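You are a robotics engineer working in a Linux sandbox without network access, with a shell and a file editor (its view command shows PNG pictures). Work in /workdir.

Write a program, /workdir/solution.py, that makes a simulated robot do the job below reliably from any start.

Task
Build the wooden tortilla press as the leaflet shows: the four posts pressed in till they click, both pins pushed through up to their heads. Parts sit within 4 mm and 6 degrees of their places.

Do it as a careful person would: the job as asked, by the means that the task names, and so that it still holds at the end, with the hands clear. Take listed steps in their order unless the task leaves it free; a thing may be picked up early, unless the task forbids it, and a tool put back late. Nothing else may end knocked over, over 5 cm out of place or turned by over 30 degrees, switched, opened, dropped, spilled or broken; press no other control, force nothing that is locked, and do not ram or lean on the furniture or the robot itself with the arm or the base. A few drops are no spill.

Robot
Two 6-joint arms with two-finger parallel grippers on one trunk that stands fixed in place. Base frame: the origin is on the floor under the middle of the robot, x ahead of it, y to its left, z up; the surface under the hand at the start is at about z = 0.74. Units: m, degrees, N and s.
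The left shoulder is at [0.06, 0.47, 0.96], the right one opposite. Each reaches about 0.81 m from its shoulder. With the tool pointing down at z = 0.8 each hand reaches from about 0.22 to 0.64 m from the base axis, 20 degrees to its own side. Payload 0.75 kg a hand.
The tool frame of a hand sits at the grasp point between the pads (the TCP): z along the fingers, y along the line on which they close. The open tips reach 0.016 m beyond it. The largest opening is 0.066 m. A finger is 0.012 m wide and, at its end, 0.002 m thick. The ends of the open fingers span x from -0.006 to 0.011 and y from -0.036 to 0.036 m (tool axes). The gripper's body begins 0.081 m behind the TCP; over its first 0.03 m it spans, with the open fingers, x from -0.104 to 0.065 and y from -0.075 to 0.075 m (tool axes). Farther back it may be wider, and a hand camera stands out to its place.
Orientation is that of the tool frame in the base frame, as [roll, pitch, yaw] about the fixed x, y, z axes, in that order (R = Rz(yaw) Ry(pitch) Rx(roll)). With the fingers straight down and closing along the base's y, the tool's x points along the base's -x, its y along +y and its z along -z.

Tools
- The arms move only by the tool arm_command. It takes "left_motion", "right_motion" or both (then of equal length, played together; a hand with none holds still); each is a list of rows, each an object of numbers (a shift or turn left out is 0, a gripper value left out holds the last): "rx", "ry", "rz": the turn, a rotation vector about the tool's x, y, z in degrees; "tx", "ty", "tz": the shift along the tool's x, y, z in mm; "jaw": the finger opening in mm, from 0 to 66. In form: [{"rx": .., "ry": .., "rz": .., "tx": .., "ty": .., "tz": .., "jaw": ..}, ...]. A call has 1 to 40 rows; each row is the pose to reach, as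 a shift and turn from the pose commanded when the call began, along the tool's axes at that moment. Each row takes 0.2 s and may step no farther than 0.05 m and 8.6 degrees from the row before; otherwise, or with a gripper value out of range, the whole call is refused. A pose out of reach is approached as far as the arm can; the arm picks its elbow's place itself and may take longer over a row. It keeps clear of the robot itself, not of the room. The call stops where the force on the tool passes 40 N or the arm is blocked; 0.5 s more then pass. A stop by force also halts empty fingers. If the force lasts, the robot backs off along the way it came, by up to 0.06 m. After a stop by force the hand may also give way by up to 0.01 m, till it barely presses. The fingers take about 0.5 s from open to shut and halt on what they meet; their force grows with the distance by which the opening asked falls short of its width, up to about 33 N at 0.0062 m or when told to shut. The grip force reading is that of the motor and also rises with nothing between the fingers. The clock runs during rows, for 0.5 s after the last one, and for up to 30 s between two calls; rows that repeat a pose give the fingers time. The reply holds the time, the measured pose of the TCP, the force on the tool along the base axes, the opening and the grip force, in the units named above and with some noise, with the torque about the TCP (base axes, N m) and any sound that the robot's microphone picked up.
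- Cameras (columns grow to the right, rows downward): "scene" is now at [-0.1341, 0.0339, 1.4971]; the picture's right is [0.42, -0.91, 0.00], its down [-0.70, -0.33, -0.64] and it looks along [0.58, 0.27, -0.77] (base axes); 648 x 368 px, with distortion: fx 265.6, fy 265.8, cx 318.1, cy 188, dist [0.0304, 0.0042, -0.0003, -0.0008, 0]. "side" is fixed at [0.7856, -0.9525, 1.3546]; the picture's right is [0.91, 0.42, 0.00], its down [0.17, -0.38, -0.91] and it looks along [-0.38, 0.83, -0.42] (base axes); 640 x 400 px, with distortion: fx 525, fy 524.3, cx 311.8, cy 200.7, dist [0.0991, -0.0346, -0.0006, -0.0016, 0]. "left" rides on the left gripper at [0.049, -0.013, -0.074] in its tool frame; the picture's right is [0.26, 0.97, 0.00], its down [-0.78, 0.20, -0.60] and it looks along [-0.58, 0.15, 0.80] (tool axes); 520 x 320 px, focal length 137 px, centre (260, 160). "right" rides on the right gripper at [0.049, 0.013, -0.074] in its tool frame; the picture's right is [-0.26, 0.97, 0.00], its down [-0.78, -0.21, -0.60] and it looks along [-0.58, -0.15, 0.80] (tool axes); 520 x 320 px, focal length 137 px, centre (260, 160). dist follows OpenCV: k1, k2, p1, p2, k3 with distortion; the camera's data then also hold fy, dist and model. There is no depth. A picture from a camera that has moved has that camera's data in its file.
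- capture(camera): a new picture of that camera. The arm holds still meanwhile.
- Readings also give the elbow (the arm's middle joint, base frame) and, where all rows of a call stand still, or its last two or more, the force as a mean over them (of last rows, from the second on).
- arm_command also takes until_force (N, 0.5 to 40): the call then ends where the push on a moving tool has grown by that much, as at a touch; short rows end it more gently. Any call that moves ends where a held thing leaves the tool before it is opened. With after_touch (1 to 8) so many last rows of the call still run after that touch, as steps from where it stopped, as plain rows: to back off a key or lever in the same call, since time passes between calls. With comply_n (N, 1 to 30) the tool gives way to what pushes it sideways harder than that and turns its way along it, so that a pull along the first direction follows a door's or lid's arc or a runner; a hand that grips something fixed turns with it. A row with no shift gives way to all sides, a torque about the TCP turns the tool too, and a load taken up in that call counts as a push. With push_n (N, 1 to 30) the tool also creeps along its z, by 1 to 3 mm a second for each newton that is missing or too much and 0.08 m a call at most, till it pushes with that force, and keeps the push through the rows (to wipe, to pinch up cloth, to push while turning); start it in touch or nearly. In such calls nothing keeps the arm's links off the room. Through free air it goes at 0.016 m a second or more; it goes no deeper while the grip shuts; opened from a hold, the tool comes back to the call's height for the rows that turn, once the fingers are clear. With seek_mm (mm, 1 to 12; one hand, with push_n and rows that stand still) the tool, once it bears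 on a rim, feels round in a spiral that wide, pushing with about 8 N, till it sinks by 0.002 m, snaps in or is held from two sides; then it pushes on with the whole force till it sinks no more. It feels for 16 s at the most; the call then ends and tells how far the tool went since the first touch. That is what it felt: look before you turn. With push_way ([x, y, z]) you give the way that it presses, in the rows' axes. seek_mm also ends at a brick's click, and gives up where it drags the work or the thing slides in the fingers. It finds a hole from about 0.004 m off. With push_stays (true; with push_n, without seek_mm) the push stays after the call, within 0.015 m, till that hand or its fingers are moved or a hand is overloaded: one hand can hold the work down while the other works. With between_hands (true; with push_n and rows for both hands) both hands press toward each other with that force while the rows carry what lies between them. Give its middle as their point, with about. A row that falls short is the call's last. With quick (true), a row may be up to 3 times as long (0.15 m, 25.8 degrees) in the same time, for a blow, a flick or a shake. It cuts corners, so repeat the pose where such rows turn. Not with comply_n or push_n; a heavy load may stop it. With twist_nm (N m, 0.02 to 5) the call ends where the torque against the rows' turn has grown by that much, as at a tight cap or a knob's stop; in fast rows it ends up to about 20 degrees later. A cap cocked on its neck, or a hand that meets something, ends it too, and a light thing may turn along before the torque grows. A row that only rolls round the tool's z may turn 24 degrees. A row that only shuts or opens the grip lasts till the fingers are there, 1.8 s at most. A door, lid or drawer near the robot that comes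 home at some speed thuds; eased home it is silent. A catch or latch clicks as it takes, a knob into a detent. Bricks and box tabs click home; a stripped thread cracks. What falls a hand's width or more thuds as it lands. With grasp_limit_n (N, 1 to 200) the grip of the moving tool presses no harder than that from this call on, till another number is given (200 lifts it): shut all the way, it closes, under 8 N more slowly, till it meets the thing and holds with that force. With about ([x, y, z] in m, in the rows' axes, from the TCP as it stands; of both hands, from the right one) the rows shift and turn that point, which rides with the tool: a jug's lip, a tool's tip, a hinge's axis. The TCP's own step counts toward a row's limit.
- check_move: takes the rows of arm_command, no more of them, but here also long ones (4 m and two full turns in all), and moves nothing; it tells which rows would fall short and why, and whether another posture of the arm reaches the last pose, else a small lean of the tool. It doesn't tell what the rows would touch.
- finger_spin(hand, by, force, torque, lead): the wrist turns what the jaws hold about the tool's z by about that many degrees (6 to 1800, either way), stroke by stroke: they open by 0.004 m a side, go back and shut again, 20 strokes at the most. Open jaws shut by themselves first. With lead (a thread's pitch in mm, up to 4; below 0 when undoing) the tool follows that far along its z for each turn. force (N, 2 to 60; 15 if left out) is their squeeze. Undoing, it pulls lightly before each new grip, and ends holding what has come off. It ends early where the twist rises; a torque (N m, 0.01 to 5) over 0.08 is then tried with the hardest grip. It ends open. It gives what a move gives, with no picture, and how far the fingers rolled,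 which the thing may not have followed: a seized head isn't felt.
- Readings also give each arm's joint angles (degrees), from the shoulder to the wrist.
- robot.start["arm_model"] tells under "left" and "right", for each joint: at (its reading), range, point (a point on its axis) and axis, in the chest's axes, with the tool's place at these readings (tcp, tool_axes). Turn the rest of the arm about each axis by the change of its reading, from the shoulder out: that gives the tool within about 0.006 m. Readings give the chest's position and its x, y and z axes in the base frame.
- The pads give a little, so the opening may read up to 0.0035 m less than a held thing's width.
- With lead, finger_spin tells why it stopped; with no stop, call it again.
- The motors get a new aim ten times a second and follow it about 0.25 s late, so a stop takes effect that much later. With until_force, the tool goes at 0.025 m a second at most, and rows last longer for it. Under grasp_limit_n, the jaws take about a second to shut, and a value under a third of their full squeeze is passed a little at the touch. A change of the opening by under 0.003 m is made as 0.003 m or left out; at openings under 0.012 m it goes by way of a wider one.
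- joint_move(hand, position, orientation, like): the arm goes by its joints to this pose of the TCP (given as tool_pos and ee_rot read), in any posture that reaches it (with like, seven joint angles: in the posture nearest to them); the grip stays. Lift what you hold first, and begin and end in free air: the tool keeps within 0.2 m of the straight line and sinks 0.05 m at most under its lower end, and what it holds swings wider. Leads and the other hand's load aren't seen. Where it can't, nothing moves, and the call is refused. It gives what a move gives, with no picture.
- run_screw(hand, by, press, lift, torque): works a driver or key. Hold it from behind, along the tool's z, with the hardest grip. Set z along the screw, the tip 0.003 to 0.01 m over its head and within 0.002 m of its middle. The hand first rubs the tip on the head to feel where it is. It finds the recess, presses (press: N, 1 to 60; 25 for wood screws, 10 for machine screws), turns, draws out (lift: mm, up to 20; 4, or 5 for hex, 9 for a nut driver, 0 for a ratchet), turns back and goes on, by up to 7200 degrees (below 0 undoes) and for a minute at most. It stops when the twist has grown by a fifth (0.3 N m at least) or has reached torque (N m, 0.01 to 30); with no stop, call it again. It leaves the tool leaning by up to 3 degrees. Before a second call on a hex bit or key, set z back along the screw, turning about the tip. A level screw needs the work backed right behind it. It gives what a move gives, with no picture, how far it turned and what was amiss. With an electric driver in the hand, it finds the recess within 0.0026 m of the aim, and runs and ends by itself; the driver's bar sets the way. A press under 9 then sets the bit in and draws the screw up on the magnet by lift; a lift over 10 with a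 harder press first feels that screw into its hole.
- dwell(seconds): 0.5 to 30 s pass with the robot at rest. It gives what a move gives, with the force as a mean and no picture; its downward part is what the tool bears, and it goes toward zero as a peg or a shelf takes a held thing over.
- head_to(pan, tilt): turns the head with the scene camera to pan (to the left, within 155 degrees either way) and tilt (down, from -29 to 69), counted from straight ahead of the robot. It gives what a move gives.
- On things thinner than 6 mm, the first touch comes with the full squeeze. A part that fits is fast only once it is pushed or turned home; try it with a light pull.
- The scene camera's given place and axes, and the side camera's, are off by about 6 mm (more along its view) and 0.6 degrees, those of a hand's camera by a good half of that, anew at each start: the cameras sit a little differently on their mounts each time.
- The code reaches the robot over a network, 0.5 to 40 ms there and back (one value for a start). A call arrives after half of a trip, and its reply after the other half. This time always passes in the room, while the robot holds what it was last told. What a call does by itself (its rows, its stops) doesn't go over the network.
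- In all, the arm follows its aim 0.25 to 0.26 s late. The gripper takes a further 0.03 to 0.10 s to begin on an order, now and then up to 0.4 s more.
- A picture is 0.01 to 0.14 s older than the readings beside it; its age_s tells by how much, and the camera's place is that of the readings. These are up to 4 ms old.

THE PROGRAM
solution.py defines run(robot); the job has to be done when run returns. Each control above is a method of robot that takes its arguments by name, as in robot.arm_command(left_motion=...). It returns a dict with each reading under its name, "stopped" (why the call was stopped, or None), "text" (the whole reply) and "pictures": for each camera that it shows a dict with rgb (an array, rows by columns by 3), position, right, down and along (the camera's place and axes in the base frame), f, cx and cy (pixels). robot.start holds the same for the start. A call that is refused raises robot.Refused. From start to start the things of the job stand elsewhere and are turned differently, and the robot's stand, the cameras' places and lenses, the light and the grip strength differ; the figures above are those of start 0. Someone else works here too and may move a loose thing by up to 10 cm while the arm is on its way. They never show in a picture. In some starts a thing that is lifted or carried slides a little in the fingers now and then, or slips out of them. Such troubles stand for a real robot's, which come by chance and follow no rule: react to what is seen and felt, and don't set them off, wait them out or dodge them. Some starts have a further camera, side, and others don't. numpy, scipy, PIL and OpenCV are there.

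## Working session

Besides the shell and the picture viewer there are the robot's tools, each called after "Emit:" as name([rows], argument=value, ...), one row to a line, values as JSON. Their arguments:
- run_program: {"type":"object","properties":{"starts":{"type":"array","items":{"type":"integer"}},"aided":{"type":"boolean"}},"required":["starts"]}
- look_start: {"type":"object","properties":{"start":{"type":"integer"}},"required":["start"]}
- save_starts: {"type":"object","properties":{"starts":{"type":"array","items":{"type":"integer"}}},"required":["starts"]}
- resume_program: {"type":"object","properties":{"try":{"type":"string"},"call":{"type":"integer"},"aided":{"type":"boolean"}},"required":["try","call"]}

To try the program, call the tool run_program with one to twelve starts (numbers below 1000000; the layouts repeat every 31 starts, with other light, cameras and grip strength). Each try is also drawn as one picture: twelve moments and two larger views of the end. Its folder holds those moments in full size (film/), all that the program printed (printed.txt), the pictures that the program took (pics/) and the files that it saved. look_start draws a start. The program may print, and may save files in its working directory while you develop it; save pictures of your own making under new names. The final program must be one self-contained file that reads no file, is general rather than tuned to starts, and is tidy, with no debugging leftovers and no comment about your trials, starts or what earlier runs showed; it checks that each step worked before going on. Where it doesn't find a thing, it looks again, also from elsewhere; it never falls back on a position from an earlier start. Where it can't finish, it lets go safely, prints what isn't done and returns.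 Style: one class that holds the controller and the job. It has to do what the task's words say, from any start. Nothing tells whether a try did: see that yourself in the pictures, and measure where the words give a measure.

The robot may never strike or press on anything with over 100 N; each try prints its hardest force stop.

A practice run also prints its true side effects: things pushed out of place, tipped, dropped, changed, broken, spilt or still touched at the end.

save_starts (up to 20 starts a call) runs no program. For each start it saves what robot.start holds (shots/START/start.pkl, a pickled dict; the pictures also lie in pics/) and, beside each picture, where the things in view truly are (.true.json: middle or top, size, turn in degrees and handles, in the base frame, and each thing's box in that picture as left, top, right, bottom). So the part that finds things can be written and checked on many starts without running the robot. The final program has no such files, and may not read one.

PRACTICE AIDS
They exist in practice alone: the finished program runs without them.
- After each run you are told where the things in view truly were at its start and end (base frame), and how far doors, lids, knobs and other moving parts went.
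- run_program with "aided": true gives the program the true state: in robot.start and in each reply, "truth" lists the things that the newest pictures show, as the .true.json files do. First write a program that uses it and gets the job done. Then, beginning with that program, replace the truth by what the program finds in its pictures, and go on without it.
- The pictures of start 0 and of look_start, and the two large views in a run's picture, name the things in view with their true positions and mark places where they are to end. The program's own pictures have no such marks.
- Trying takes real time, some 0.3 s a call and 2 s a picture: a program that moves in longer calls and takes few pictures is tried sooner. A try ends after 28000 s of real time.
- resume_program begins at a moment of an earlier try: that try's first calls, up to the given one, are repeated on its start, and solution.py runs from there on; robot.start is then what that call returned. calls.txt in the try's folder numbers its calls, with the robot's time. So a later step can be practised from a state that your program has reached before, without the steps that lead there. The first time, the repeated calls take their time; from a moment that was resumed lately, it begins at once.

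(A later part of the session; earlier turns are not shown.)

```bash
cd /workdir && cat src/d_sense.py src/e_find.py
```

```text
# ---------------------------------------------------------------- the controller and the job

# An arm's errors: joint offsets, give per N m, a part that changes from posture to posture, the shoulder's shift.
OFFSETS, GIVE, LOCAL, STAND = slice(0, 6), slice(6, 12), slice(12, 18), slice(18, 21)
LOCAL_ERROR = np.array([0.05, 0.05, 0.07, 0.12, 0.12, 0.15])
ARM_ERROR = np.r_[[1.5, 1.5, 2, 3, 3, 3], [1e-4, 0.12, 0.25, 0.8, 0.8, 1e-4], LOCAL_ERROR, [4 * MM] * 3]
GOOD_SHARE, SURE_SHARE = 0.45, 0.65
DRAG_COST = 2.5
PATIENCE = 14
PARKED, STANDING_BY = np.array([0, -28, 95, 0, 85, 0.0]), np.array([0, -12, 95, 0, 85, 0.0])
INVENTORY = ("base", "plate", "leaflet", "board", "tall post", "tall post", "short post", "short post", "block",
             "rest", "lever", "pin", "pin")
FIXTURES = ("leaflet", "board", "rest")
LARGE = ("base", "plate") + FIXTURES


def among(body, bodies):
    return any(body is each for each in bodies)


def is_held(thing):
    return hasattr(thing.parent, "joints")


class Setback(Exception):
    """Something did not go as planned; the step is worth another try."""


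class PressBuilder:
    def __init__(self, robot):
        self.robot = robot
        self.covariance = np.zeros((0, 0))
        self.bodies, self.things, self.arms, self.cameras = [], [], {}, {}
        self.lenses, self.viewpoints, self.clicks, self.job, self.wall = robot.start["pictures"], [], 0, None, 1.0
        for side in SHOULDERS:
            self.arms[side] = Record(
                side=side, errors=np.zeros(len(ARM_ERROR)), states=self.add_states(np.diag(ARM_ERROR ** 2)),
                joints=None, aim=None, way=np.zeros(6), lag=np.array([0, -0.6, -0.3, 0, 0, 0.0]),
                play=np.array([0.3, 0.45, 0.35, 0.12, 0.15, 0.35]),
                held=None, width=0.0, mishaps=0, stopped=False, calibrated=False)
            self.cameras[side] = self.add_body(self.arms[side], hand_camera_mount(side), spread((2, 2, 4), 0.35))
        head = Record(parent=None, pose=np.eye(4), states=None)
        self.cameras["scene"] = self.add_body(head, np.eye(4), spread((6, 6, 11), 0.6))
        for kind in INVENTORY:
            self.things.append(self.add_body(None, np.eye(4), spread(1, 1), kind=kind, shape=SHAPES[kind], found=False,
                                             sure=False, seen=False, absent=False, missed=0, tried=[], drags=0,
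                                             step=None, done=False))
        self.base = self.things[INVENTORY.index("base")]
        self.note(robot.start)

    # ------------------------------------------------------------ the estimate

    def add_states(self, covariance):
        first = len(self.covariance)
        self.covariance = block_diag(self.covariance, covariance)
        return np.arange(first, len(self.covariance))

    def add_body(self, parent, pose, covariance, **more):
        self.bodies.append(Record(parent=parent, pose=pose, states=self.add_states(covariance), **more))
        return self.bodies[-1]

    def other(self, arm):
        return self.arms["left" if arm.side == "right" else "right"]

    def error_basis(self, arm, joints):
        """How the joints' true angles depend on the arm's errors."""
        torques = gravity_torques(chain(arm.side, joints), arm.held.shape.mass if arm.held else 0)
        return np.c_[np.eye(6), np.diag(torques), np.eye(6), np.zeros((6, 3))]

    def arm_frames(self, arm):
        frames = chain(arm.side, arm.joints + arm.basis @ arm.errors)
        return shift(arm.errors[STAND]) @ np.array(frames)

    def pose(self, body):
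        """Where an arm's tool, a camera or a thing is in the room."""
        if body is None:
            return np.eye(4)
        return self.arm_frames(body)[-1] if hasattr(body, "joints") else self.pose(body.parent) @ body.pose

    def jacobian(self, body):
        """How the body's twist depends on the filter's states."""
        result = np.zeros((6, len(self.covariance)))
        if hasattr(body, "joints"):
            frames = self.arm_frames(body)
            back = inverse(frames[-1])
            axes = np.array([adjoint(back @ joint)[:, 3:] @ axis for joint, axis in zip(frames, JOINT_AXES)])
            result[:, body.states] = np.radians(axes.T) @ body.basis
            result[:3, body.states[STAND]] = back[:3, :3]
        elif body is not None:
            result = adjoint(inverse(body.pose)) @ self.jacobian(body.parent)
            if body.states is not None:
                result[:, body.states] += np.eye(6)
        return result

    def relative(self, body, reference):
        """The body's pose as seen from the reference, and the jacobian of its twist."""
        pose = inverse(self.pose(reference)) @ self.pose(body)
        return pose, self.jacobian(body) - adjoint(inverse(pose)) @ self.jacobian(reference)

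    def doubt(self, body, reference):
        jacobian = self.relative(body, reference)[1]
        return jacobian @ self.covariance @ jacobian.T

    def measure(self, body, reference, pose, information, slope, floor):
        """Takes in a measured pose of the body as seen from the reference."""
        soften = np.linalg.inv(np.eye(6) + information @ floor)
        information, slope = soften @ information, soften @ slope
        done = np.zeros(len(self.covariance))
        for _ in range(3):
            present, jacobian = self.relative(body, reference)
            miss = to_twist(inverse(present) @ pose) + jacobian @ done
            cross = self.covariance @ jacobian.T
            gain = cross @ np.linalg.inv(np.eye(6) + information @ jacobian @ cross)
            change = gain @ (information @ miss + slope) - done
            done += change
            for arm in self.arms.values():
                arm.errors += change[arm.states]
            for each in self.bodies:
                each.pose = each.pose @ from_twist(change[each.states])
            if norm(jacobian @ change) < 0.01:
                break
        self.covariance -= gain @ information @ cross.T
        self.covariance = (self.covariance + self.covariance.T) / 2

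    def loosen(self, body, covariance):
        self.covariance[np.ix_(body.states, body.states)] += covariance

    def put(self, body, parent, pose, covariance):
        """Forgets what was known of the body and sets it anew."""
        body.parent, body.pose = parent, pose
        self.covariance[body.states] = self.covariance[:, body.states] = 0
        self.loosen(body, covariance)

    def attach(self, body, parent):
        """From now on the body moves with this parent."""
        pose, jacobian = self.relative(body, parent)
        cross = jacobian @ self.covariance
        self.covariance[body.states], self.covariance[:, body.states] = cross, cross.T
        self.covariance[np.ix_(body.states, body.states)] = cross @ jacobian.T
        body.parent, body.pose = parent, pose

    def note(self, reply):
        """Takes in the readings of a reply."""
        self.clicks += "heard: snap" in reply["text"]
        for side, arm in self.arms.items():
            tool = shift(reply[side + "_tool_pos"])
            tool[:3, :3] = Rotation.from_euler("xyz", reply[side + "_ee_rot"], degrees=True).as_matrix()
            sense = -1 if side == "left" else 1
            coarse = np.delete(reply[side + "_joint angles"], 2) * [sense, 1, 1, sense, 1, sense]
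            joints = min(postures(side, tool), key=lambda each: np.abs(each - coarse).max())
            joints = joints if np.abs(joints - coarse).max() < 1 else coarse
            if arm.joints is not None and np.abs(joints - arm.joints).max() > 0.1:
                keep = 0.9 * np.exp(-np.abs(joints - arm.joints).max() / 20)
                local = arm.states[LOCAL]
                arm.errors[LOCAL] *= keep
                self.covariance[local] *= keep
                self.covariance[:, local] *= keep
                self.covariance[local, local] += (1 - keep ** 2) * LOCAL_ERROR ** 2
            arm.joints, arm.basis = joints, self.error_basis(arm, joints)
            arm.opening, arm.force = reply[side + "_gripper_width"], np.array(reply[side + "_wrist_force"])
        return reply

    # ------------------------------------------------------------ looking

    def middle(self, thing):
        return apply(self.pose(thing), thing.shape.model.middle[None])[0]

    def known(self):
        return [thing for thing in self.things if thing.found]

    def family(self, thing):
        """The thing and all that has been fitted to it."""
        return [thing] + [member for each in self.things if each.parent is thing for member in self.family(each)]

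    def robot_scene(self, *without):
        scene = [(PLATFORM_MODEL, np.eye(4))]
        for arm in self.arms.values():
            frames = self.arm_frames(arm)
            fingers = [frames[-1] @ shift(0, way * arm.opening / 2, 0) for way in (1, -1)]
            if not among(arm, without):
                scene += [(LIMB_MODEL, frames[1] @ turn(Y, ELBOW_SET)), (LIMB_MODEL, frames[3]), (BODY_MODEL, frames[-1]),
                          *zip(FINGERTIP_MODELS, fingers), *zip(KNUCKLE_MODELS, fingers)]
        return scene

    def scene(self, first, *without):
        """All that may show in a picture, beginning with the given thing, if any."""
        things = [first] * bool(first) + [thing for thing in self.known() if not among(thing, (first, *without))]
        return [(thing.shape.model, self.pose(thing)) for thing in things] + self.robot_scene(*without)

    def photograph(self, name):
        reply = self.robot.capture(camera=name)
        picture = dict(reply["pictures"][name], camera=self.cameras[name])
        self.clicks += "heard: snap" in reply["text"]
        if name not in self.arms:
            picture["camera"].parent.pose = stated_pose(picture)
        return picture

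    def look(self, name, *focus):
        """Takes a picture and learns from it."""
        self.study(self.photograph(name), focus)

    def study(self, picture, focus=()):
        """Fits to the picture all things that are not in doubt. A held pin is no use to its own hand's camera."""
        camera, things = picture["camera"], self.known()
        scene = self.scene(None)
        for thing in self.things:
            thing.seen = thing.absent = False
        sighted = [(thing, outline(picture, self.pose(camera), scene, k)) for k, thing in enumerate(things)
                   if (thing.sure or among(thing, focus)) and not (thing.kind == "pin" and thing.parent is camera.parent)]
        sighted.sort(key=lambda each: (each[0].missed > 0, -len(each[1].pixels)))
        standing = [(thing, edges) for thing, edges in sighted if not is_held(thing) and len(edges.pixels) >= 10]
        guess = self.guess_camera(picture, standing) if standing else None
        for thing, edges in sighted:
            if len(edges.pixels) >= 10 or among(thing, focus):
                self.sight(picture, thing, among(thing, focus), None if is_held(thing) else guess)
                guess = None if thing.seen and not is_held(thing) and len(edges.pixels) > 60 else guess

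    def guess_camera(self, picture, sighted):
        """Where a camera of doubtful pose is, judged by all that stands in its view; None if it is known well."""
        pose, doubt = self.pose(picture["camera"]), self.doubt(picture["camera"], sighted[0][0])
        edges = Record(pixels=np.vstack([each.pixels for _, each in sighted]),
                       normals=np.vstack([each.normals for _, each in sighted]),
                       sides=np.hstack([each.sides for _, each in sighted]),
                       jacobian=np.vstack([-each.jacobian @ adjoint(inverse(self.pose(thing)) @ pose)
                                           for thing, each in sighted]))
        if np.median(norm(edges.jacobian @ root(doubt), axis=1)) < 2.5:
            return None
        return pose @ from_twist(search(picture, edges, root(doubt)))

    def sight(self, picture, thing, in_focus, guess=None):
        """Fits one thing to the picture. A thing in focus is also sought farther off, for it may have moved."""
        camera, scene = picture["camera"], self.scene(thing)
        self.loosen(thing, spread(0.03, 0.02))
        pose, doubt = self.pose(camera), self.doubt(thing, camera)
        if guess is not None:
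            lever = adjoint(inverse(scene[0][1]) @ guess)
            pose, doubt = guess, self.doubt(thing, None) + lever @ spread(3, 0.7) @ lever.T
        doubt = 2 * doubt + thing.shape.blur
        result = fit(picture, pose, scene, 0, doubt)
        if in_focus:
            freedom = self.freedom(thing)
            wider = fit(picture, pose, scene, 0, doubt + freedom)
            if wider and wider.share > GOOD_SHARE and (
                    not result or wider.share > result.share + 0.05 + 2 / wider.count):
                self.loosen(thing, freedom)
                result = wider
        if result and result.share > GOOD_SHARE + 2 / result.count:
            self.measure(thing, camera, result.relative, result.information, result.slope, thing.shape.blur)
            thing.seen, thing.missed = True, 0
        elif result and result.count > 40 and result.share < 0.35:
            thing.absent, thing.missed = True, thing.missed + 1
        return result

    def freedom(self, thing, millimetres=7, degrees=8, otherwise=(0.3, 0.5)):
        """The covariance of a slide, between the fingers for a held thing and else level, and of what else it does."""
        if is_held(thing):
            axes = inverse(thing.pose) @ shift(0, 0, 0.006) @ turn(X, 90)
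        else:
            axes = inverse(self.pose(thing)) @ shift(self.middle(thing))
        slide = spread((millimetres, millimetres, otherwise[0]), (otherwise[1], otherwise[1], degrees))
        return adjoint(axes) @ slide @ adjoint(axes).T

    def calibrate_mount(self, picture, arm):
        """Finds how a hand's camera sits on its mount from the fingertips in its picture."""
        camera = picture["camera"]
        for model, way in zip(FINGERTIP_MODELS, (1, -1)):
            finger = Record(parent=arm, pose=shift(0, way * arm.opening / 2, 0), states=None)
            scene = [(model, self.pose(finger))] + [each for each in self.robot_scene() if each[0] is not model]
            result = fit(picture, self.pose(camera), scene, 0, 2 * self.doubt(finger, camera))
            if result and result.share > 0.7:
                self.measure(finger, camera, result.relative, result.information, result.slope, spread(0.15, 0.7))


    # ------------------------------------------------------------ finding

    def level(self, thing):
        """A function that gives the height of what the thing would lie on at some places."""
        holders = [each for each in self.known() if each is not thing and each.kind in thing.shape.holders]

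        def height(places):
            result = np.full(len(places), TABLE)
            for holder in holders:
                own, half = placed(self.pose(holder), holder.shape.blocks)[0]
                above = (np.abs((places[:, :2] - own[:2, 3]) @ own[:2, :2]) < half[:2]).all(1)
                result[above] = np.maximum(result[above], own[2, 3] + half[2] + 0.01 * (holder.kind == "rest"))
            return result

        return height

    def judge(self, view, maps, thing, pose, leaning=(0.7, 1)):
        """Fits the thing to the picture from this pose on, and rates the outcome by its colours and its edges."""
        shape = thing.shape
        self.put(thing, None, pose, np.zeros((6, 6)))
        doubt = self.freedom(thing, 3, 5, leaning)
        doubt[:3, :3] += np.diag((0.05 * np.ptp(shape.model.corners, axis=0) * (np.abs(pose[2, :3]) < 0.1)) ** 2)
        result = fit(view.picture, view.camera, self.scene(thing), 0,
                     doubt + self.doubt(thing, view.picture["camera"]) / 4, 6)
        pose, share = (pose @ from_twist(result.twist), result.share) if result else (pose, 0)
        sunk = distances(apply(pose, shape.skin), self.furniture(*self.family(thing))).min() < -0.012
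        colour = 0 if sunk else max(exact_score(view, shape.model, maps, pose), 0)
        return Record(pose=pose, doubt=doubt, share=share, score=colour * (share + 0.05) ** 1.5)

    def detect(self, picture, thing, near=None):
        """Seeks the thing anew in a picture, near a point or anywhere. Gives how well it was met, 0 if not at all."""
        shape, before, close = thing.shape, self.pose(thing), among(picture["camera"].parent, self.arms.values())
        view = read_view(picture, self.pose(picture["camera"]), self.scene(None, *self.family(thing)))
        maps = evidence(view, shape.model)

        def allowed(places, margin):
            inside = on_table(places[:, 0], places[:, 1], margin) & (places[:, 1] < self.wall + margin)
            return inside if near is None else inside & (norm(places[:, :2] - near[:2], axis=1) < 0.14 + margin)

        def best_of(poses, *more):
            options = [self.judge(view, maps, thing, pose) for pose in poses] + list(more)
            return max(options, key=lambda option: option.score, default=Record(score=0))

        best = best_of(suggest(view, shape, maps, self.level(thing), allowed, 8) + [before] * thing.found)
        if best.score:
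            middle, core = shift(apply(best.pose, np.array([shape.model.middle, shape.model.solids[0].corners.mean(0)])))
            best = best_of([pivot @ turn(Z, angle) @ inverse(pivot) @ best.pose for pivot, angle in
                            ((middle, 180), (core, 0), (core, 90), (core, 180), (core, 270))], best)
            if close and shape.holders:
                leaning = self.judge(view, maps, thing, best.pose, (3, 9))
                best = leaning if leaning.score and leaning.share > best.share + 0.08 else best
        if best.score < (100 if close else 15) or best.share < (GOOD_SHARE if close else 0.35):
            self.put(thing, None, before, self.freedom(thing))
            return 0
        self.put(thing, None, best.pose, best.doubt)
        thing.found, thing.missed = True, 0
        if close or best.share > SURE_SHARE:
            self.sight(picture, thing, False)
        return best.share

    def vagueness(self, arm, tool, thing):
        """How vague a picture from this pose of the tool would leave the place of the thing's lead."""
        camera = self.cameras[arm.side]
        edges = outline(self.lenses[arm.side], tool @ camera.pose, self.scene(thing, arm), 0)
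        doubt = np.linalg.inv(edges.jacobian.T @ edges.jacobian + np.linalg.inv(self.freedom(thing)))
        lever = adjoint(shift(-thing.shape.lead))[:3]
        return np.log(np.trace(lever @ doubt @ lever.T) + (0.4 * MM) ** 2)

    def inspect(self, arm, point, distance, thing=None, roll=None, gap=0.018):
        """Brings the hand's camera to where it sees the point well, and the thing if one is given, and takes a
        picture. Gives None where the arm can't get there."""
        tilt, lean, spin = np.array(np.meshgrid((0, 20, 35, 50, 65), np.arange(0, 360, 30), np.arange(0, 360, 20),
                                                indexing="ij")).reshape(3, -1)
        tools = (shift(point) @ turn(Z, lean) @ turn(Y, tilt) @ turn(Z, spin - lean) @ turn(X, 180)
                 @ shift(0, 0, -distance))
        cost, bends = self.reach(arm, tools[:, None])
        joints = np.nan_to_num(postures(arm.side, tools)[np.arange(len(tools)), bends])
        cost += ((tilt - 15) / 40) ** 2 + np.abs(joints - arm.joints).max(1) / 150
        if roll is not None:
            cost += ((joints[:, 5] - roll) / 40) ** 2
        if thing:
            cost += 6 * hidden(apply(inverse(tools) @ self.pose(thing), thing.shape.skin)).mean(1)
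        for earlier in self.viewpoints:
            cost += 2 * (norm(tools[:, :3] - earlier[:3], axis=(1, 2)) < 0.7)
        index = cost.reshape(-1, 18).argmin(1) + 18 * np.arange(len(cost) // 18)
        options = []
        for i in index[np.argsort(cost[index])][:np.isfinite(cost[index]).sum()]:
            goal = joints[i] - arm.basis @ arm.errors
            if len(options) < (20 if thing else 1) and self.path_room(arm, [goal, goal], WIDEST)[0].min() > gap:
                options.append((cost[i] + (self.vagueness(arm, tools[i], thing) if thing else 0), i))
        if not options:
            return None
        i = min(options)[1]
        self.travel(arm, tools[i], bends[i], None if arm.held else WIDEST)
        return self.photograph(arm.side)

    def close_up(self, point, distance, thing=None):
        """A picture of the point by the hand that is nearer to it, or else by the other."""
        for arm in sorted(self.arms.values(), key=lambda arm: norm(point - SHOULDERS[arm.side]) + 0.2 * bool(arm.held)):
            if norm(point[:2] - self.pose(self.other(arm))[:2, 3]) < 0.35:
                self.stand_by(self.other(arm))
            for farther in (0, 0.08):
                picture = self.inspect(arm, point, distance + farther, thing)
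                if picture:
                    return picture
        return None

    def overview(self):
        for arm in self.arms.values():
            self.park(arm)
        return self.photograph("scene")

    def confirm(self, thing):
        """Finds the thing anew in a close picture of where it seems to be."""
        for _ in range(3):
            near = self.middle(thing)
            picture = self.close_up(near, 0.05 + thing.shape.model.radius, thing)
            if not picture:
                break
            self.study(picture)
            share = self.detect(picture, thing, near)
            if not share:
                break
            if share > SURE_SHARE - 0.05 * len(self.viewpoints) and norm(self.middle(thing) - near) < 0.04:
                thing.sure = True
                break
            self.viewpoints.append(self.pose(picture["camera"].parent))
        self.viewpoints.clear()
        return thing.sure

    def search_pictures(self, thing):
        """Pictures in which a missing part may show: of where it is likely, from the head, then of all the table."""
        likely = [self.middle(each) for each in self.known() if each is thing or (thing.kind, each.kind) == ("pin", "rest")]
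        yield from (self.close_up(np.r_[point[:2], TABLE], 0.16) for point in likely[::-1])
        yield self.overview()
        spots = np.array([(x, y, TABLE) for x in (0.27, 0.42, 0.57, 0.7) for y in np.arange(-0.36, self.wall - 0.1, 0.2)])
        start = likely[-1] if likely else np.zeros(3)
        yield from (self.close_up(spot, 0.17) for spot in spots[np.argsort(norm(spots - start, axis=1))])

    def locate(self, part):
        """Makes sure where a part is, looking ever farther afield."""
        part.sure = False
        if part.found and self.confirm(part):
            return
        for picture in filter(None, self.search_pictures(part)):
            self.study(picture)
            if self.detect(picture, part) and self.confirm(part):
                return
        part.found = False
        raise Setback(f"the {part.kind} is nowhere to be seen")

    def take_stock(self):
        """Finds from the head all that is missing or has moved. Only large things are seen well enough from there."""
        picture = self.overview()
        self.study(picture)
        for thing in self.things:
            if thing.parent is None and (not thing.sure or thing.missed > 1) and thing.kind != "pin":
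                thing.sure = self.detect(picture, thing) > SURE_SHARE and thing.kind in LARGE
        edge = read_view(picture, self.pose(picture["camera"]), self.scene(None)).table[:, 1].max(initial=0)
        self.wall = max([edge] + [self.middle(thing)[1] + 0.19 for thing in self.things if thing.sure])

    def survey(self):
        """Makes sure of every loose part that is in doubt."""
        for thing in self.things:
            if thing.kind not in FIXTURES and thing.parent is None and (not thing.sure or thing.missed > 1):
                self.locate(thing)

    def calibrate(self, arm):
        """Learns the arm's errors from how the large things look from several postures."""
        marks = sorted((thing for thing in self.things if thing.sure and thing.kind in LARGE and thing.kind != "leaflet"),
                       key=lambda thing: norm(self.middle(thing) - SHOULDERS[arm.side]))[:3]
        for thing, roll in zip(marks * 3, (0, 60, -60)):
            picture = self.inspect(arm, self.middle(thing), 0.18, roll=roll, gap=0.035)
            if picture:
                self.study(picture)
        self.park(arm)
        arm.calibrated = True
```

```bash
cd /workdir && cat src/f_move.py src/g_plan.py
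```

```text
    # ------------------------------------------------------------ moving

    def joints_for(self, arm, tool, bend=None):
        """The joint readings at which the tool is truly at the pose, with the wrist bent as now unless told."""
        joints = postures(arm.side, shift(-arm.errors[STAND]) @ tool)
        joints = joints[int(arm.joints[4] + arm.errors[4] < 0) if bend is None else bend]
        if np.isnan(joints).any():
            raise Setback("a pose is out of reach")
        joints = joints - self.error_basis(arm, joints) @ arm.errors
        if (joints < JOINT_RANGE[0]).any() or (joints > JOINT_RANGE[1]).any():
            raise Setback("a pose is beyond a joint's range")
        return joints

    def command(self, arm, aims, jaw=None):
        """One call with a row for each of the commanded joint angles."""
        steps = inverse(chain(arm.side, arm.aim)[-1]) @ chain(arm.side, np.array(aims))[-1]
        rows = [dict(zip(("tx", "ty", "tz", "rx", "ry", "rz"), map(float, [*twist[:3] / MM, *np.degrees(twist[3:])])))
                for twist in map(to_twist, steps)]
        if jaw is not None:
            rows[0]["jaw"] = float(np.clip(jaw / MM, 0, 66))
        self.order(arm, aims[-1], self.robot.arm_command, **{arm.side + "_motion": rows})

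    def order(self, arm, aim, control, **arguments):
        """Gives the robot an order that takes the arm's aim somewhere, and sees that it went well."""
        try:
            reply = self.note(control(**arguments))
        except self.robot.Refused as refusal:
            raise Setback(str(refusal)) from refusal
        arm.aim, part = aim, arm.held
        if reply["stopped"]:
            arm.aim, arm.way, arm.stopped = arm.joints + arm.lag, np.zeros(6), True
        if part and part.sure and arm.opening < arm.width - 5 * MM or part and arm.opening < 2.5 * MM:
            part.sure = False
            if arm.opening < 2.5 * MM:
                self.attach(part, None)
                arm.held = part.step = None
                part.pose[2, 3] -= max(self.middle(part)[2] - TABLE - 0.02, 0)
            raise Setback(f"the {part.kind} has slipped")
        if reply["stopped"]:
            raise Setback(reply["stopped"])

    def play(self, arm, aims, pace=1.0, jaw=None):
        """Moves the aim along a path of joint angles, starting and ending gently."""
        aims = np.vstack([arm.aim, aims])
        aims = np.vstack([np.linspace(a, b, int(np.abs(b - a).max() / 2) + 2)[:-1] for a, b in zip(aims, aims[1:])]
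                         + [aims[-1]])
        tools = chain(arm.side, aims)[-1]
        turns = Rotation.from_matrix((inverse(tools[:-1]) @ tools[1:])[:, :3, :3]).magnitude()
        effort = np.max([norm(np.diff(tools[:, :3, 3], axis=0), axis=1) / 0.04, np.degrees(turns) / 7.5,
                         np.abs(np.diff(aims, axis=0)).max(1) / 9], 0)
        effort = np.r_[0, np.cumsum(effort + 1e-9)] / pace
        count = int(np.ceil(effort[-1])) + (effort[-1] > 0.5)
        marks = np.cumsum(np.r_[0.5, np.ones(max(count - 2, 0)), 0.5][:count])
        rows = np.array([np.interp(marks / marks[-1] * effort[-1], effort, each) for each in aims.T]).T
        rows[:, 2] = np.maximum(rows[:, 2], ELBOW_SET + 4)
        rows = np.clip(rows, JOINT_RANGE[0] + 0.2, JOINT_RANGE[1] - 0.2)
        for first in range(0, count, 22):
            self.command(arm, rows[first:first + 22], jaw)

    def bearing(self, arm, joints, push):
        """By how much the aim has to lead the soft joints to bear the load in the hand and to push with it."""
        frames = chain(arm.side, joints)
        if not arm.held:
            return joint_torques(frames, apply(frames[-1], TIP[None])[0], push) / STIFFNESS
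        shape = arm.held.shape
        centre, lead = apply(frames[-1] @ arm.held.pose, np.array([shape.centre, shape.lead]))
        return (joint_torques(frames, centre, 9.81 * shape.mass * Z) + joint_torques(frames, lead, push)) / STIFFNESS

    def follow(self, arm, path, pace=1.0, jaw=None, push=None):
        """Moves along a path of joint readings, in free air or in touch and pushing with a force. The aim leads each
        joint by its sag and its friction; in free air both are learnt from how far the joint fell short."""
        aims, before, force = [], arm.joints, np.zeros(3) if push is None else push
        for joints in path:
            moves = np.abs(joints - before) > 0.04
            way = np.where(moves, np.sign(joints - before), arm.way)
            if np.abs(joints - before).max() < 8 and (way != arm.way).any() and not force.any():
                aims.append(before + arm.lag + arm.play * way + self.bearing(arm, before, force))
            pushing = self.bearing(arm, joints, force) - self.bearing(arm, joints, 0 * force)
            arm.way = np.where(np.abs(pushing) > 0.4 * arm.play, np.sign(pushing), way)
            aims.append(joints + arm.lag + arm.play * arm.way + self.bearing(arm, joints, force))
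            before = np.where(moves, joints, before)
        far = np.abs(path[-1] - arm.joints).max() > 15
        self.play(arm, aims, pace, jaw)
        if push is None:
            short = np.clip(telling(arm.side, arm.joints) @ (path[-1] - arm.joints), -1.5, 1.5)
            arm.lag = arm.lag + (0.6 if far else 0.35) * short
            arm.play = np.clip(arm.play + (0.04 if far else 0.12) * short * arm.way, 0.05, 1.0)

    def line(self, arm, tool):
        """The joint readings along the straight line from where the tool is to the pose."""
        start = self.pose(arm)
        twist = to_twist(inverse(start) @ tool)
        count = int(max(norm(twist[:3]) / 0.015, np.degrees(norm(twist[3:])) / 4)) + 1
        path = np.array([self.joints_for(arm, start @ from_twist(twist * (i + 1) / count)) for i in range(count)])
        if np.abs(np.diff(np.vstack([arm.joints, path]), axis=0)).max() > 40:
            raise Setback("a joint would have to swing round")
        return path

    def glide(self, arm, tool, pace=0.5, **options):
        self.follow(arm, self.line(arm, tool), pace, **options)

    def settle(self, arm, tool, tolerance=1.0 * MM, point=TIP, tries=4, way=np.zeros(3)):
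        """Brings the tool to the pose till the given point of it is within the tolerance, or thrice that along a way."""
        for _ in range(tries):
            miss = apply(self.pose(arm) - tool, point[None])[0]
            askew = norm(to_twist(inverse(tool) @ self.pose(arm))[3:])
            if norm(miss - way * (miss @ way) * 2 / 3) < tolerance and askew < tolerance / 0.07:
                return
            self.glide(arm, tool)

    def relax(self, arm):
        """Takes all push out of the arm where it stands."""
        arm.way = np.zeros(6)
        self.follow(arm, [arm.joints], 0.5, push=np.zeros(3))

    def set_jaw(self, arm, opening):
        self.command(arm, [arm.aim], opening)

    def swing(self, arm, joints):
        """Goes by the joints, which also makes the commanded pose known exactly."""
        tool, sense = chain(arm.side, joints)[-1], -1 if arm.side == "left" else 1
        arm.way, arm.stopped = np.zeros(6), False
        self.order(arm, joints, self.robot.joint_move, hand=arm.side, position=tool[:3, 3].tolist(),
                   orientation=Rotation.from_matrix(tool[:3, :3]).as_euler("xyz", degrees=True).tolist(),
                   like=np.insert(joints * [sense, 1, 1, sense, 1, sense], 2, 0).tolist())

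    def obstacles(self, arm, *without):
        """The boxes that this arm has to keep clear of."""
        other = self.other(arm)
        frames = self.arm_frames(other)
        blocks = self.furniture(arm.held, *without) + placed(frames[-1], gripper_blocks(other.opening))
        return blocks + placed(frames[3], LIMB_BLOCKS) + placed(frames[1] @ turn(Y, ELBOW_SET), LIMB_BLOCKS)

    def furniture(self, *without):
        """The boxes of all that stands about, and of the room beyond the table's left edge."""
        wall = (shift(0.5, self.wall + 0.5, 1), np.array([1, 0.5, 1]))
        return [wall] + PLATFORM_BLOCKS + [block for thing in self.known() if not among(thing, without)
                                           for block in placed(self.pose(thing), thing.shape.blocks)]

    def path_room(self, arm, path, opening):
        """The clearance of the hand and its load at close steps along a path of joint readings."""
        steps = np.vstack([np.linspace(a, b, int(np.abs(b - a).max() / 1.5) + 2) for a, b in zip(path, path[1:])])
        frames = chain(arm.side, steps + arm.basis @ arm.errors)
        own = gripper_skin(opening)
        if arm.held:
            own = np.vstack([own, apply(arm.held.pose, arm.held.shape.skin)])
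        points = np.hstack([apply(frames[-1], own), apply(frames[3], skin(LIMB_BLOCKS, 0.08))]) + arm.errors[STAND]
        room = np.minimum(distances(points, self.obstacles(arm), 0.04), points[..., 2] - TABLE).min(1)
        return room, apply(frames[-1], own)

    def raised(self, arm, joints, height):
        """The same posture with the hand higher, and nearer the shoulder if it has to be."""
        tool = chain(arm.side, joints)[-1]
        inward = unit((SHOULDERS[arm.side] - tool[:3, 3]) * [1, 1, 0])
        for back in (0, 0.03, 0.08):
            result = postures(arm.side, shift(height * Z + back * inward) @ tool)[int(joints[4] < 0)]
            if np.abs(result - joints).max() < 50 and (result > JOINT_RANGE[0]).all() and (result < JOINT_RANGE[1]).all():
                return result
        return joints - [0, height / 0.008, 0, 0, 0, 0]

    def travel(self, arm, tool, bend, jaw=None):
        self.travel_to(arm, self.joints_for(arm, tool, bend), jaw)

    def travel_to(self, arm, goal, jaw=None):
        """Goes to a posture on the lowest path that is clear."""
        opening = arm.opening if jaw is None else max(jaw, arm.opening)
        ends = self.path_room(arm, [arm.joints, goal], opening)[0][[0, -1]]
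        best, best_room = None, -np.inf
        for height, tuck in ((0, 0), (0.03, 0), (0.06, 0), (0.1, 0), (0.15, 0), (0.06, 1), (0.12, 1), (0.22, 0)):
            path = [arm.joints, self.raised(arm, arm.joints, height), self.raised(arm, goal, height), goal]
            if tuck:
                path[2:2] = [np.r_[each[0], 0, 75, each[3:]] for each in path[1:3]]
            room, points = self.path_room(arm, path, opening)
            run = np.r_[0, np.cumsum(norm(np.diff(points, axis=0), axis=2).max(1))]
            needed = np.minimum(0.022, np.minimum(ends[0] + 0.15 * run, ends[1] + 0.15 * (run[-1] - run)) - 0.003)
            if (room - needed).min() > best_room:
                best, best_room = path, (room - needed).min()
            if best_room >= 0:
                break
        if best_room < -0.012:
            raise Setback("no clear path")
        self.follow(arm, best[1:], 0.6 if arm.held and arm.held.shape.mass > 0.2 else 1.0, jaw)

    def park(self, arm):
        """Takes the hand aside, out of the other's way and out of the head's view."""
        if np.abs(arm.joints - PARKED).max() > 5:
            self.travel_to(arm, PARKED)

    # ------------------------------------------------------------ planning

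    def reach(self, arm, tools):
        """For runs of tool poses, the last axis but two: the strain of the worst pose and the wrist's bend."""
        joints = postures(arm.side, shift(-arm.errors[STAND]) @ tools) - arm.basis @ arm.errors
        cost = strain(joints).max(-2)
        cost[~(np.ptp(joints, axis=-3).max(-1) < 70)] = np.inf
        return cost.min(-1), cost.argmin(-1)

    @staticmethod
    def room(tools, openings, blocks, table=True):
        """The least clearance of the gripper over runs of tool poses, each run with its own opening."""
        if not len(tools):
            return np.zeros(0)
        points = apply(tools, gripper_skin(openings)[:, None])
        gaps = distances(points, blocks, 0.02)
        if table:
            gaps = np.minimum(gaps, 4 * (points[..., 2] - TABLE))
        return (gaps - SKIN_MARGIN).min((1, 2))

    def rate(self, arm, tools, cost, widths, blocks, checked, margins, most=400):
        """Adds to the cost of runs of tool poses what reach and clearance cost, and picks the jaws' margins."""
        strains, bends = self.reach(arm, tools)
        cost = cost + strains
        index = np.argsort(cost)[:min(np.isfinite(cost).sum(), 4 * most)]
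        heights = apply(tools[index], gripper_skin(widths[index])[:, None, ::5])[..., 2].min((1, 2))
        index = index[heights > TABLE][:most]
        total, openings = np.full(len(cost), np.inf), widths.copy()
        for margin in margins:
            wide = np.minimum(widths[index] + 2 * margin, WIDEST)
            gap = self.room(tools[index, checked], wide, blocks)
            trial = cost[index] + np.where(gap > 1.2 * MM, 5 * np.clip(1 - gap / margins[0], 0, 1) ** 2, np.inf)
            better = trial < total[index]
            total[index[better]], openings[index[better]] = trial[better], wide[better]
            index = index[gap < margin - 1.5 * MM]
        return Record(cost=total, bend=bends, opening=openings)

    @staticmethod
    def reluctance(part):
        """What each grip costs for being like those that have been tried on the part."""
        grips = part.shape.grips
        return sum(1.5 * np.exp(-norm((grips - grip)[:, :3] * [1.5, 1.5, 1.5, 60], axis=(1, 2)) ** 2) for grip in part.tried)

    def best_hold(self, part, runs, costs, blocks, checked, most=400):
        """The best arm and grip, given a run of tool poses for each grip and its other costs for each arm."""
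        shape, holds = part.shape, []
        for side, arm in self.arms.items():
            ways = self.rate(arm, runs, costs[side], shape.widths, blocks, checked, (8 * MM, 5 * MM, 3 * MM), most)
            i = ways.cost.argmin()
            holds.append(Record(cost=ways.cost[i], arm=arm, grip=shape.grips[i], width=shape.widths[i],
                                bend=ways.bend[i], opening=ways.opening[i]))
        return min(holds, key=lambda hold: hold.cost)

    def plan_pick(self, part, onward, pose=None, most=400):
        """The best hold for taking the part from where it lies, given what each grip costs further on."""
        pose = self.pose(part) if pose is None else pose
        tools = pose @ part.shape.grips
        runs = np.stack([tools @ shift(0, 0, -0.05), tools @ shift(0, 0, -0.02), tools, shift(0, 0, 0.04) @ tools], 1)
        tilt = angle_between(tools[:, :3, 2], -Z)
        cost = np.where(tilt < 72, (tilt / 50) ** 2 + self.reluctance(part), np.inf)
        return self.best_hold(part, runs, {side: onward[side] + cost for side in self.arms},
                              self.furniture(part) + placed(pose, part.shape.blocks), slice(0, 3), most)

    def host(self, step):
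        return next(thing for thing in self.things if thing.kind == step.host)

    def place_ways(self, arm, step, part, grips, widths):
        """What each grip costs for bringing the part to its place."""
        host = self.pose(self.host(step))
        goal, back = host @ step.entered, host[:3, :3] @ -step.way
        tools = goal @ grips
        runs = np.stack([shift(back * step.hover) @ tools, shift(back * step.hover / 2) @ tools, tools,
                         tools @ shift(0, 0, -0.04)], 1)
        tilt = angle_between(tools[:, :3, 2], -Z)
        lead = apply(inverse(grips), part.shape.lead[None])[:, 0]
        cost = np.where(tilt < 65, (tilt / step.tilt) ** 2 + step.sight * hidden(lead) + 8 * norm(lead, axis=1), np.inf)
        blocks = self.furniture(part) + placed(goal, part.shape.blocks)
        ways = self.rate(arm, runs, cost, widths, blocks, slice(2, 4), (5 * MM,))
        index = np.flatnonzero(np.isfinite(ways.cost))
        ways.cost[index[self.room(runs[index, :2], widths[index], self.furniture(part)) < 2 * MM]] = np.inf
        return ways

    def present_ways(self, arm, step, part):
        """What it costs to place the part as it is held, in each of its like poses."""
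        likes = part.shape.symmetries
        return self.place_ways(arm, step, part, likes @ inverse(part.pose), np.full(len(likes), arm.width))

    def place_costs(self, arm, step, part):
        """For each of the shape's grips, the least cost of placing the part in any of its like poses."""
        shape = part.shape
        cost = self.place_ways(arm, step, part, shape.grips, shape.widths).cost.reshape(len(shape.symmetries), -1)
        return np.tile(cost.min(0), len(cost)) + shape.weakness

    def onward(self, step, part):
        """For each arm, what it costs to go on from each grip to the part's place, with two handovers at most."""
        shape, table = part.shape, handover_table(part.shape)
        cost = {side: self.place_costs(arm, step, part) for side, arm in self.arms.items()}
        for _ in range(2):
            handed = {side: np.tile((table + cost[self.other(arm).side]).min(1), len(shape.symmetries))
                      for side, arm in self.arms.items()}
            cost = {side: np.minimum(cost[side], handed[side] + shape.weakness + 0.5) for side in cost}
        return cost

    def meeting(self, part, giver, given, taken):
        """The best pose in the air for handing the part over between two grips."""
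        taker = self.other(giver)
        wrists = [apply(grip, -HAND * Z[None])[0] - part.shape.centre for grip in (given, taken)]
        across = unit(wrists[0] - wrists[1]) * (1 if giver.side == "left" else -1)
        up = wrists[0] + wrists[1] + 1e-3 * given[:3, 0]
        level = inverse(frame(across, unit(up - across * (up @ across)), part.shape.centre))
        x, y, z, yaw, pitch, roll = np.array(np.meshgrid(
            (0.36, 0.43), (-0.08, 0.0, 0.08), (0.85, 0.89, 0.95), (-45, -20, 0, 20, 45), (-75, -50, -25, 0, 25, 50),
            (-20, 0, 20))).reshape(6, -1)
        poses = shift(np.c_[x, y, z]) @ turn(Z, yaw) @ turn(Y, pitch) @ turn(X, roll) @ level
        runs = [(poses @ grip)[:, None] @ shift(np.outer([0, -0.06], Z)) for grip in (given, taken)]
        (cost, bends), (more, more_bends) = self.reach(giver, runs[0]), self.reach(taker, runs[1])
        cost = cost + more + 12 * (z - 0.85) + (yaw / 60) ** 2 + (roll / 40) ** 2
        index = np.argsort(cost)[:min(np.isfinite(cost).sum(), 150)]
        blocks = self.furniture(part)
        points = np.hstack([apply(run[index, k], gripper_skin(0.05)[::2]) for run in runs for k in (0, 1)]
                           + [apply(poses[index], part.shape.skin)])
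        index = index[np.minimum(distances(points, blocks), points[..., 2] - TABLE - 0.02).min(1, initial=1) > 0.02]
        if len(index):
            return Record(pose=poses[index[0]], cost=cost[index[0]], bends=(bends[index[0]], more_bends[index[0]]))
        return None

    def plan_handover(self, arm, part, onward):
        """The best grip for the other hand and where the hands meet for it."""
        shape, grip = part.shape, inverse(part.pose)
        handover_table(shape)
        cost = handovers(shape, grip, arm.width) + onward[self.other(arm).side]
        best = Record(cost=np.inf)
        for i in np.argsort(cost)[:12]:
            meeting = self.meeting(part, arm, grip, shape.grips[i]) if cost[i] < best.cost else None
            if meeting and cost[i] + meeting.cost / 2 < best.cost:
                best = Record(cost=cost[i] + meeting.cost / 2, grip=shape.grips[i], width=shape.widths[i],
                              meeting=meeting)
        return best
```

```bash
cd /workdir && cat src/h_hands.py src/hh_drag.py
```

```text
    # ------------------------------------------------------------ taking and handing over

    def grip_pose(self, part, hold, back=0.0):
        return self.pose(part) @ hold.grip @ shift(0, 0, -back)

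    def watch(self, arm, *things):
        """Looks with the hand's camera; the things have to show there, or else they are in doubt."""
        self.look(arm.side, *things)
        self.doubt_about([thing for thing in things if not thing.seen])

    def check(self, arm, *things):
        """Like watch, for things that may be hidden."""
        self.look(arm.side, *things)
        self.doubt_about([thing for thing in things if thing.absent])

    @staticmethod
    def doubt_about(things):
        for thing in things:
            thing.sure = thing.done
        if things:
            raise Setback(" and ".join(thing.kind for thing in things) + " not where expected")

    def close_on(self, arm, part, hold):
        """Shuts the fingers on the part, which then lies square and midway between them."""
        self.set_jaw(arm, 0)
        if not -5 * MM < arm.opening - hold.width < 2.5 * MM:
            part.sure = is_held(part)
            raise Setback(f"the grip on the {part.kind} is {arm.opening / MM:.0f} mm wide")
        miss = to_twist(inverse(hold.grip) @ self.relative(arm, part)[0]) * [1, 0, 1, 0, 1, 0]
        arm.held, arm.width, arm.mishaps = part, hold.width, 0
        self.put(part, arm, inverse(hold.grip @ from_twist(miss)), np.zeros((6, 6)))
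        self.loosen(part, self.freedom(part, 1.5, 2.5))

    def let_go(self, arm, parent):
        """Leaves the held part where it is and draws the hand back."""
        part, arm.held = arm.held, None
        self.attach(part, parent)
        self.loosen(part, spread(1, 2))
        self.relax(arm)
        self.set_jaw(arm, arm.width + 0.01)
        self.glide(arm, self.pose(arm) @ shift(0, 0, -0.04), 0.3)

    def take(self, part, hold):
        arm = hold.arm
        self.stand_by(self.other(arm))
        part.tried.append(hold.grip)
        self.travel(arm, self.grip_pose(part, hold, 0.05), hold.bend, hold.opening)
        self.watch(arm, part)
        self.settle(arm, self.grip_pose(part, hold, 0.025), 3 * MM)
        self.watch(arm, part)
        run = np.array([[self.grip_pose(part, hold, back) for back in (0, 0.02)]])
        gap = self.room(run, np.array([hold.opening]), self.furniture())[0]
        if gap < 0.3 * MM:
            raise Setback(f"no room to grip the {part.kind}")
        self.settle(arm, self.grip_pose(part, hold, 0.02), np.clip(gap / 3, 0.8 * MM, 1.5 * MM))
        self.glide(arm, self.grip_pose(part, hold, 0.003), 0.25)
        self.settle(arm, self.grip_pose(part, hold), 1.5 * MM, tries=2)
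        self.close_on(arm, part, hold)

    def pick(self, part, hold):
        self.take(part, hold)
        self.glide(hold.arm, shift(0, 0, 0.04) @ self.pose(hold.arm), 0.3)
        self.check(hold.arm, part)

    def hand_over(self, giver, part, hold):
        taker, meeting = self.other(giver), hold.meeting
        self.stand_by(taker)
        self.travel(giver, meeting.pose @ inverse(part.pose), meeting.bends[0])
        self.check(giver, part)
        self.travel(taker, self.grip_pose(part, hold, 0.06), meeting.bends[1], hold.width + 0.016)
        self.check(taker, part)
        self.settle(taker, self.grip_pose(part, hold, 0.03), 2 * MM)
        self.look(taker.side, part)
        self.glide(taker, self.grip_pose(part, hold, 0.003), 0.25)
        self.settle(taker, self.grip_pose(part, hold), 1.2 * MM, tries=3)
        self.close_on(taker, part, hold)
        giver.held = None
        self.set_jaw(giver, giver.width + 0.016)
        self.glide(giver, self.pose(giver) @ shift(0, 0, -0.06), 0.4)
        self.look(giver.side, part)
        self.look(taker.side, part)

    def set_down(self, arm):
        """Lays the held part on a free spot of the table, flat if the grip lets it."""
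        part, shape = arm.held, arm.held.shape
        turns = np.vstack([shape.lies[:2, None] @ shape.symmetries]).reshape(-1, 4, 4) @ inverse(part.pose)
        turns = np.vstack([turns[np.argsort(turns[:, 2, 2])[:1]], turn(X, 180)[None]])
        turns[:, :3, 3] -= apply(turns @ part.pose, shape.model.middle[None])[:, 0]
        own = np.vstack([apply(part.pose, shape.model.corners), gripper_skin(arm.width + 0.01)])
        turns[:, 2, 3] += TABLE + (1.5 if part.sure else 6) * MM - apply(turns, own)[..., 2].min(1)
        x, y, yaw, way = np.array(np.meshgrid(np.arange(0.3, 0.61, 0.04), np.arange(-0.3, 0.61, 0.04),
                                              np.arange(0, 360, 45), (0, 1))).reshape(4, -1)
        tools = shift(np.c_[x, y, 0 * x]) @ turn(Z, yaw) @ turns[way.astype(int)]
        gaps = distances(apply(tools @ part.pose, shape.skin[::3]), self.furniture(part), 0.05).min(1)
        cost = 2 * way + angle_between(tools[:, :3, 2], -Z) / 30 + 80 * (0.05 - gaps) + 4 * np.abs(y - 0.2)
        runs = np.stack([shift(0, 0, 0.05) @ tools, tools, tools @ shift(0, 0, -0.04)], 1)
        ways = self.rate(arm, runs, np.where(gaps > 0.006, cost, np.inf), np.full(len(runs), arm.width),
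                         self.furniture(part), slice(0, 3), (5 * MM,))
        i = ways.cost.argmin()
        if not np.isfinite(ways.cost[i]):
            raise Setback(f"no room to lay the {part.kind} down")
        self.stand_by(self.other(arm))
        self.travel(arm, runs[i, 0], ways.bend[i])
        self.glide(arm, tools[i], 0.2)
        part.sure = False
        self.let_go(arm, None)

    def pick_up(self, step):
        """Picks the handiest part for the step, or first drags it to where it is handled better."""
        parts = [thing for thing in self.things if thing.kind == step.kind and thing.parent is None]
        onward = self.onward(step, parts[0])
        hold, part = min(((self.plan_pick(part, onward), part) for part in parts), key=lambda each: each[0].cost)
        route = None
        for each in parts if step.kind != "plate" else ():
            route = self.plan_drag(each, onward, route.cost if route else min(hold.cost, 30) - each.drags) or route
        if route:
            self.drag(route)
        elif np.isfinite(hold.cost):
            self.pick(part, hold)
        else:
            part.sure = False
            raise Setback(f"no way to handle the {part.kind}")

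    def fetch(self, step):
        """Gets a part for the step into a hand that can place it. Gives that arm."""
        for _ in range(8):
            arm = next((arm for arm in self.arms.values() if arm.held), None)
            if not arm:
                self.survey()
                self.pick_up(step)
                continue
            part = arm.held
            if part.kind != step.kind:
                self.set_down(arm)
                continue
            direct = self.present_ways(arm, step, part).cost.min()
            hold = self.plan_handover(arm, part, self.onward(step, part)) if direct > 5 else Record(cost=np.inf)
            if hold.cost + 1.5 < direct:
                self.hand_over(arm, part, hold)
            elif np.isfinite(direct):
                self.stand_by(self.other(arm))
                return arm
            else:
                self.set_down(arm)
        raise Setback(f"the {step.name} is hard to get hold of")

    def stand_by(self, arm):
        """Takes an idle hand to its own side."""
        if self.pose(arm)[1, 3] * np.sign(SHOULDERS[arm.side][1]) < 0.4:
            self.travel_to(arm, STANDING_BY)

    # ------------------------------------------------------------ dragging

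    def hooks(self, part):
        """Tool poses that set a corner of the shut fingertips into the hole of a post that lies flat."""
        pose = self.pose(part)
        if part.shape.hole is None or abs(pose[2, 1]) < 0.9:
            return np.zeros((0, 4, 4)), np.zeros(0)
        yaw, roll, pitch = np.array(np.meshgrid(np.arange(0, 360, 20), (-20, 0, 20), (-50, -38, -26, 26, 38, 50))).reshape(3, -1)
        turns = turn(Z, yaw) @ turn(X, roll) @ turn(Y, pitch) @ turn(X, 180)
        mouth = apply(pose, part.shape.hole * Z[None])[0] + (POST_HALF - 1.5) * MM * Z
        corners = TIP - 5 * MM * np.outer(np.sign(turns[:, 2, 0]), X)
        return shift(mouth) @ turns @ shift(-corners), (roll / 25) ** 2 + ((np.abs(pitch) - 38) / 20) ** 2

    def clutches(self, part):
        """Tool poses that take the part between the open fingers, however askew."""
        shape, pose = part.shape, self.pose(part)
        index = np.flatnonzero((angle_between((pose @ shape.grips)[:, :3, 2], -Z) < 60) & (shape.widths < 0.04))
        index = index[np.argsort(shape.weakness[index])][::len(index) // 300 + 1]
        yaw, roll = np.array(np.meshgrid((-30, -15, 0, 15, 30), (-24, -12, 0, 12, 24))).reshape(2, -1)
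        skews = shift(TIP - 5 * MM * Z) @ turn(Z, yaw) @ turn(X, roll) @ shift(5 * MM * Z - TIP)
        cost = 1 + shape.weakness[index, None] + (yaw / 22) ** 2 + (roll / 15) ** 2
        return ((pose @ shape.grips[index])[:, None] @ skews).reshape(-1, 4, 4), cost.ravel()

    def drag_holds(self, part):
        """For each arm, the best hooks and clutches that it can take where the part lies."""
        holds = []
        for (tools, cost), opening, blocks in ((self.hooks(part), 0.0, self.furniture(part)),
                                               (self.clutches(part), WIDEST, self.furniture())):
            for arm in self.arms.values() if len(tools) else ():
                runs, widths = tools[:, None] @ shift(np.outer([0, -0.02, -0.04], Z)), np.full(len(tools), opening - 0.008)
                ways = self.rate(arm, runs, cost, widths, blocks, slice(0, 3), (4 * MM,))
                index = np.argsort(ways.cost)[:min(np.isfinite(ways.cost).sum(), 120)]
                if len(index):
                    holds.append(Record(arm=arm, tools=tools[index], cost=ways.cost[index], opening=opening))
        return holds

    def best_drag_hold(self, part, holds, stride):
        best, blocks = Record(cost=np.inf), self.furniture(part)
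        for hold in holds:
            runs = shift(np.outer(np.linspace(0, 1, 5), stride)) @ hold.tools[:, None]
            runs = np.hstack([runs, runs[:, -1:] @ shift(0, 0, -0.04)])
            ways = self.rate(hold.arm, runs, hold.cost, np.full(len(runs), hold.opening - 0.008), blocks, slice(1, 6),
                             (4 * MM,), 40)
            i = ways.cost.argmin()
            if ways.cost[i] < best.cost:
                best = Record(cost=ways.cost[i], arm=hold.arm, tool=hold.tools[i], opening=hold.opening, bend=ways.bend[i])
        return best

    def drag_routes(self, part):
        """Where one or two straight drags take the part: the cost, the first drag and both together."""
        cell, size = 5 * MM, 64
        points, top = apply(self.pose(part), part.shape.skin), self.middle(part)
        light = [thing for thing in self.known() if thing.parent is None and 0 < thing.shape.mass < 0.034]
        grid = np.stack(np.meshgrid(*[np.arange(-size, size + 1) * cell] * 2, [0], indexing="ij"), -1)[:, :, 0]
        hard, soft = (distances(points + grid[:, :, None], self.furniture(part, *without), 0.012).min(2)
                      for without in (light, ()))
        far = np.min([norm((grid + top - shoulder)[..., :2], axis=2) for shoulder in SHOULDERS.values()], 0)
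        toll = 8 + 30 * (1 - hard / 0.012) + 120 * (soft < min(0, soft[size, size]) - MM) + 600 * np.maximum(far - 0.68, 0)
        toll[(hard < min(hard[size, size], 3 * MM) - MM) | (far > 0.735) | (grid[..., 0] < min(0.25 - top[0], 0))] = np.inf
        toll[[0, -1]] = toll[:, [0, -1]] = np.inf
        strides = turn(Z, np.arange(0, 360, 7.5))[:, None, :3, 0] * cell * np.arange(1, 41)[:, None]

        def onward(starts, rays):
            cells = np.clip(np.rint((starts[:, None, None] + rays) / cell).astype(int) + size, 0, 2 * size)
            return (np.cumsum(toll[cells[..., 0], cells[..., 1]], 2) * cell)[:, :, 3::4].reshape(len(starts), -1)

        firsts, cost = strides[:, 3::4].reshape(-1, 3), onward(np.zeros((1, 3)), strides)[0]
        firsts, cost = firsts[np.isfinite(cost)], cost[np.isfinite(cost)]
        if not len(cost):
            return []
        seconds = np.vstack([np.zeros(3), strides[::2, 3::4].reshape(-1, 3)])
        cost = cost[:, None] + np.c_[np.zeros(len(cost)), onward(firsts, strides[::2]) + 1]
        i, j = np.unravel_index(np.argsort(cost, axis=None)[:np.isfinite(cost).sum()], cost.shape)
        ends = firsts[i] + seconds[j]
        kept = np.sort(np.unique(np.rint(ends / 0.025), axis=0, return_index=True)[1])
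        return [Record(part=part, cost=cost[i[k], j[k]], first=firsts[i[k]], whole=ends[k]) for k in kept]

    def plan_drag(self, part, onward, limit):
        """The drag after which the part is handled best, if both together cost less than the limit."""
        least, best, tried = min(cost.min() for cost in onward.values()) + DRAG_COST + 1, None, {}
        holds = self.drag_holds(part) if least < limit else []
        for route in self.drag_routes(part)[:200] if holds else ():
            if route.cost + least > limit:
                break
            key = tuple(route.first)
            route.hold = tried[key] = tried.get(key) or self.best_drag_hold(part, holds, route.first)
            route.cost += route.hold.cost / 3
            if route.cost + least < limit:
                route.cost += DRAG_COST + self.plan_pick(part, onward, shift(route.whole) @ self.pose(part), 120).cost
                best, limit = (route, route.cost) if route.cost < limit else (best, limit)
        return best

    def drag(self, route):
        """Slides the part over the table, by its hole or between the fingers."""
        part, hold = route.part, route.hold
        part.drags += 1
        arm, way, force = hold.arm, unit(route.first), 0 if hold.opening else 3.5
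        hold.grip = inverse(self.pose(part)) @ hold.tool
        self.stand_by(self.other(arm))
        self.travel(arm, self.grip_pose(part, hold, 0.04), hold.bend, WIDEST)
        self.watch(arm, part)
        back = -1.5 * hold.tool[:3, 2] if hold.opening else Z
        self.glide(arm, shift(0.014 * back) @ self.grip_pose(part, hold), jaw=hold.opening)
        self.settle(arm, shift(0.008 * back) @ self.grip_pose(part, hold), 1.1 * MM, way=unit(back))
        self.glide(arm, self.grip_pose(part, hold), 0.2)
        start, part.sure = self.pose(arm), False
        try:
            self.glide(arm, start, 0.3, jaw=0, push=-force * Z)
            for friction in (0.3, 0.6):
                self.glide(arm, shift(route.first) @ start, 0.2, push=force * (friction * way - Z))
                if (self.pose(arm) - start)[:3, 3] @ way > norm(route.first) - 8 * MM:
                    break
        finally:
            part.pose = shift((self.pose(arm) - start)[:3, 3] * [1, 1, 0]) @ part.pose
            self.loosen(part, self.freedom(part, 5, 15))
        self.relax(arm)
        self.set_jaw(arm, hold.opening)
        self.glide(arm, self.pose(arm) @ shift(0, 0, -0.04), 0.3)
```

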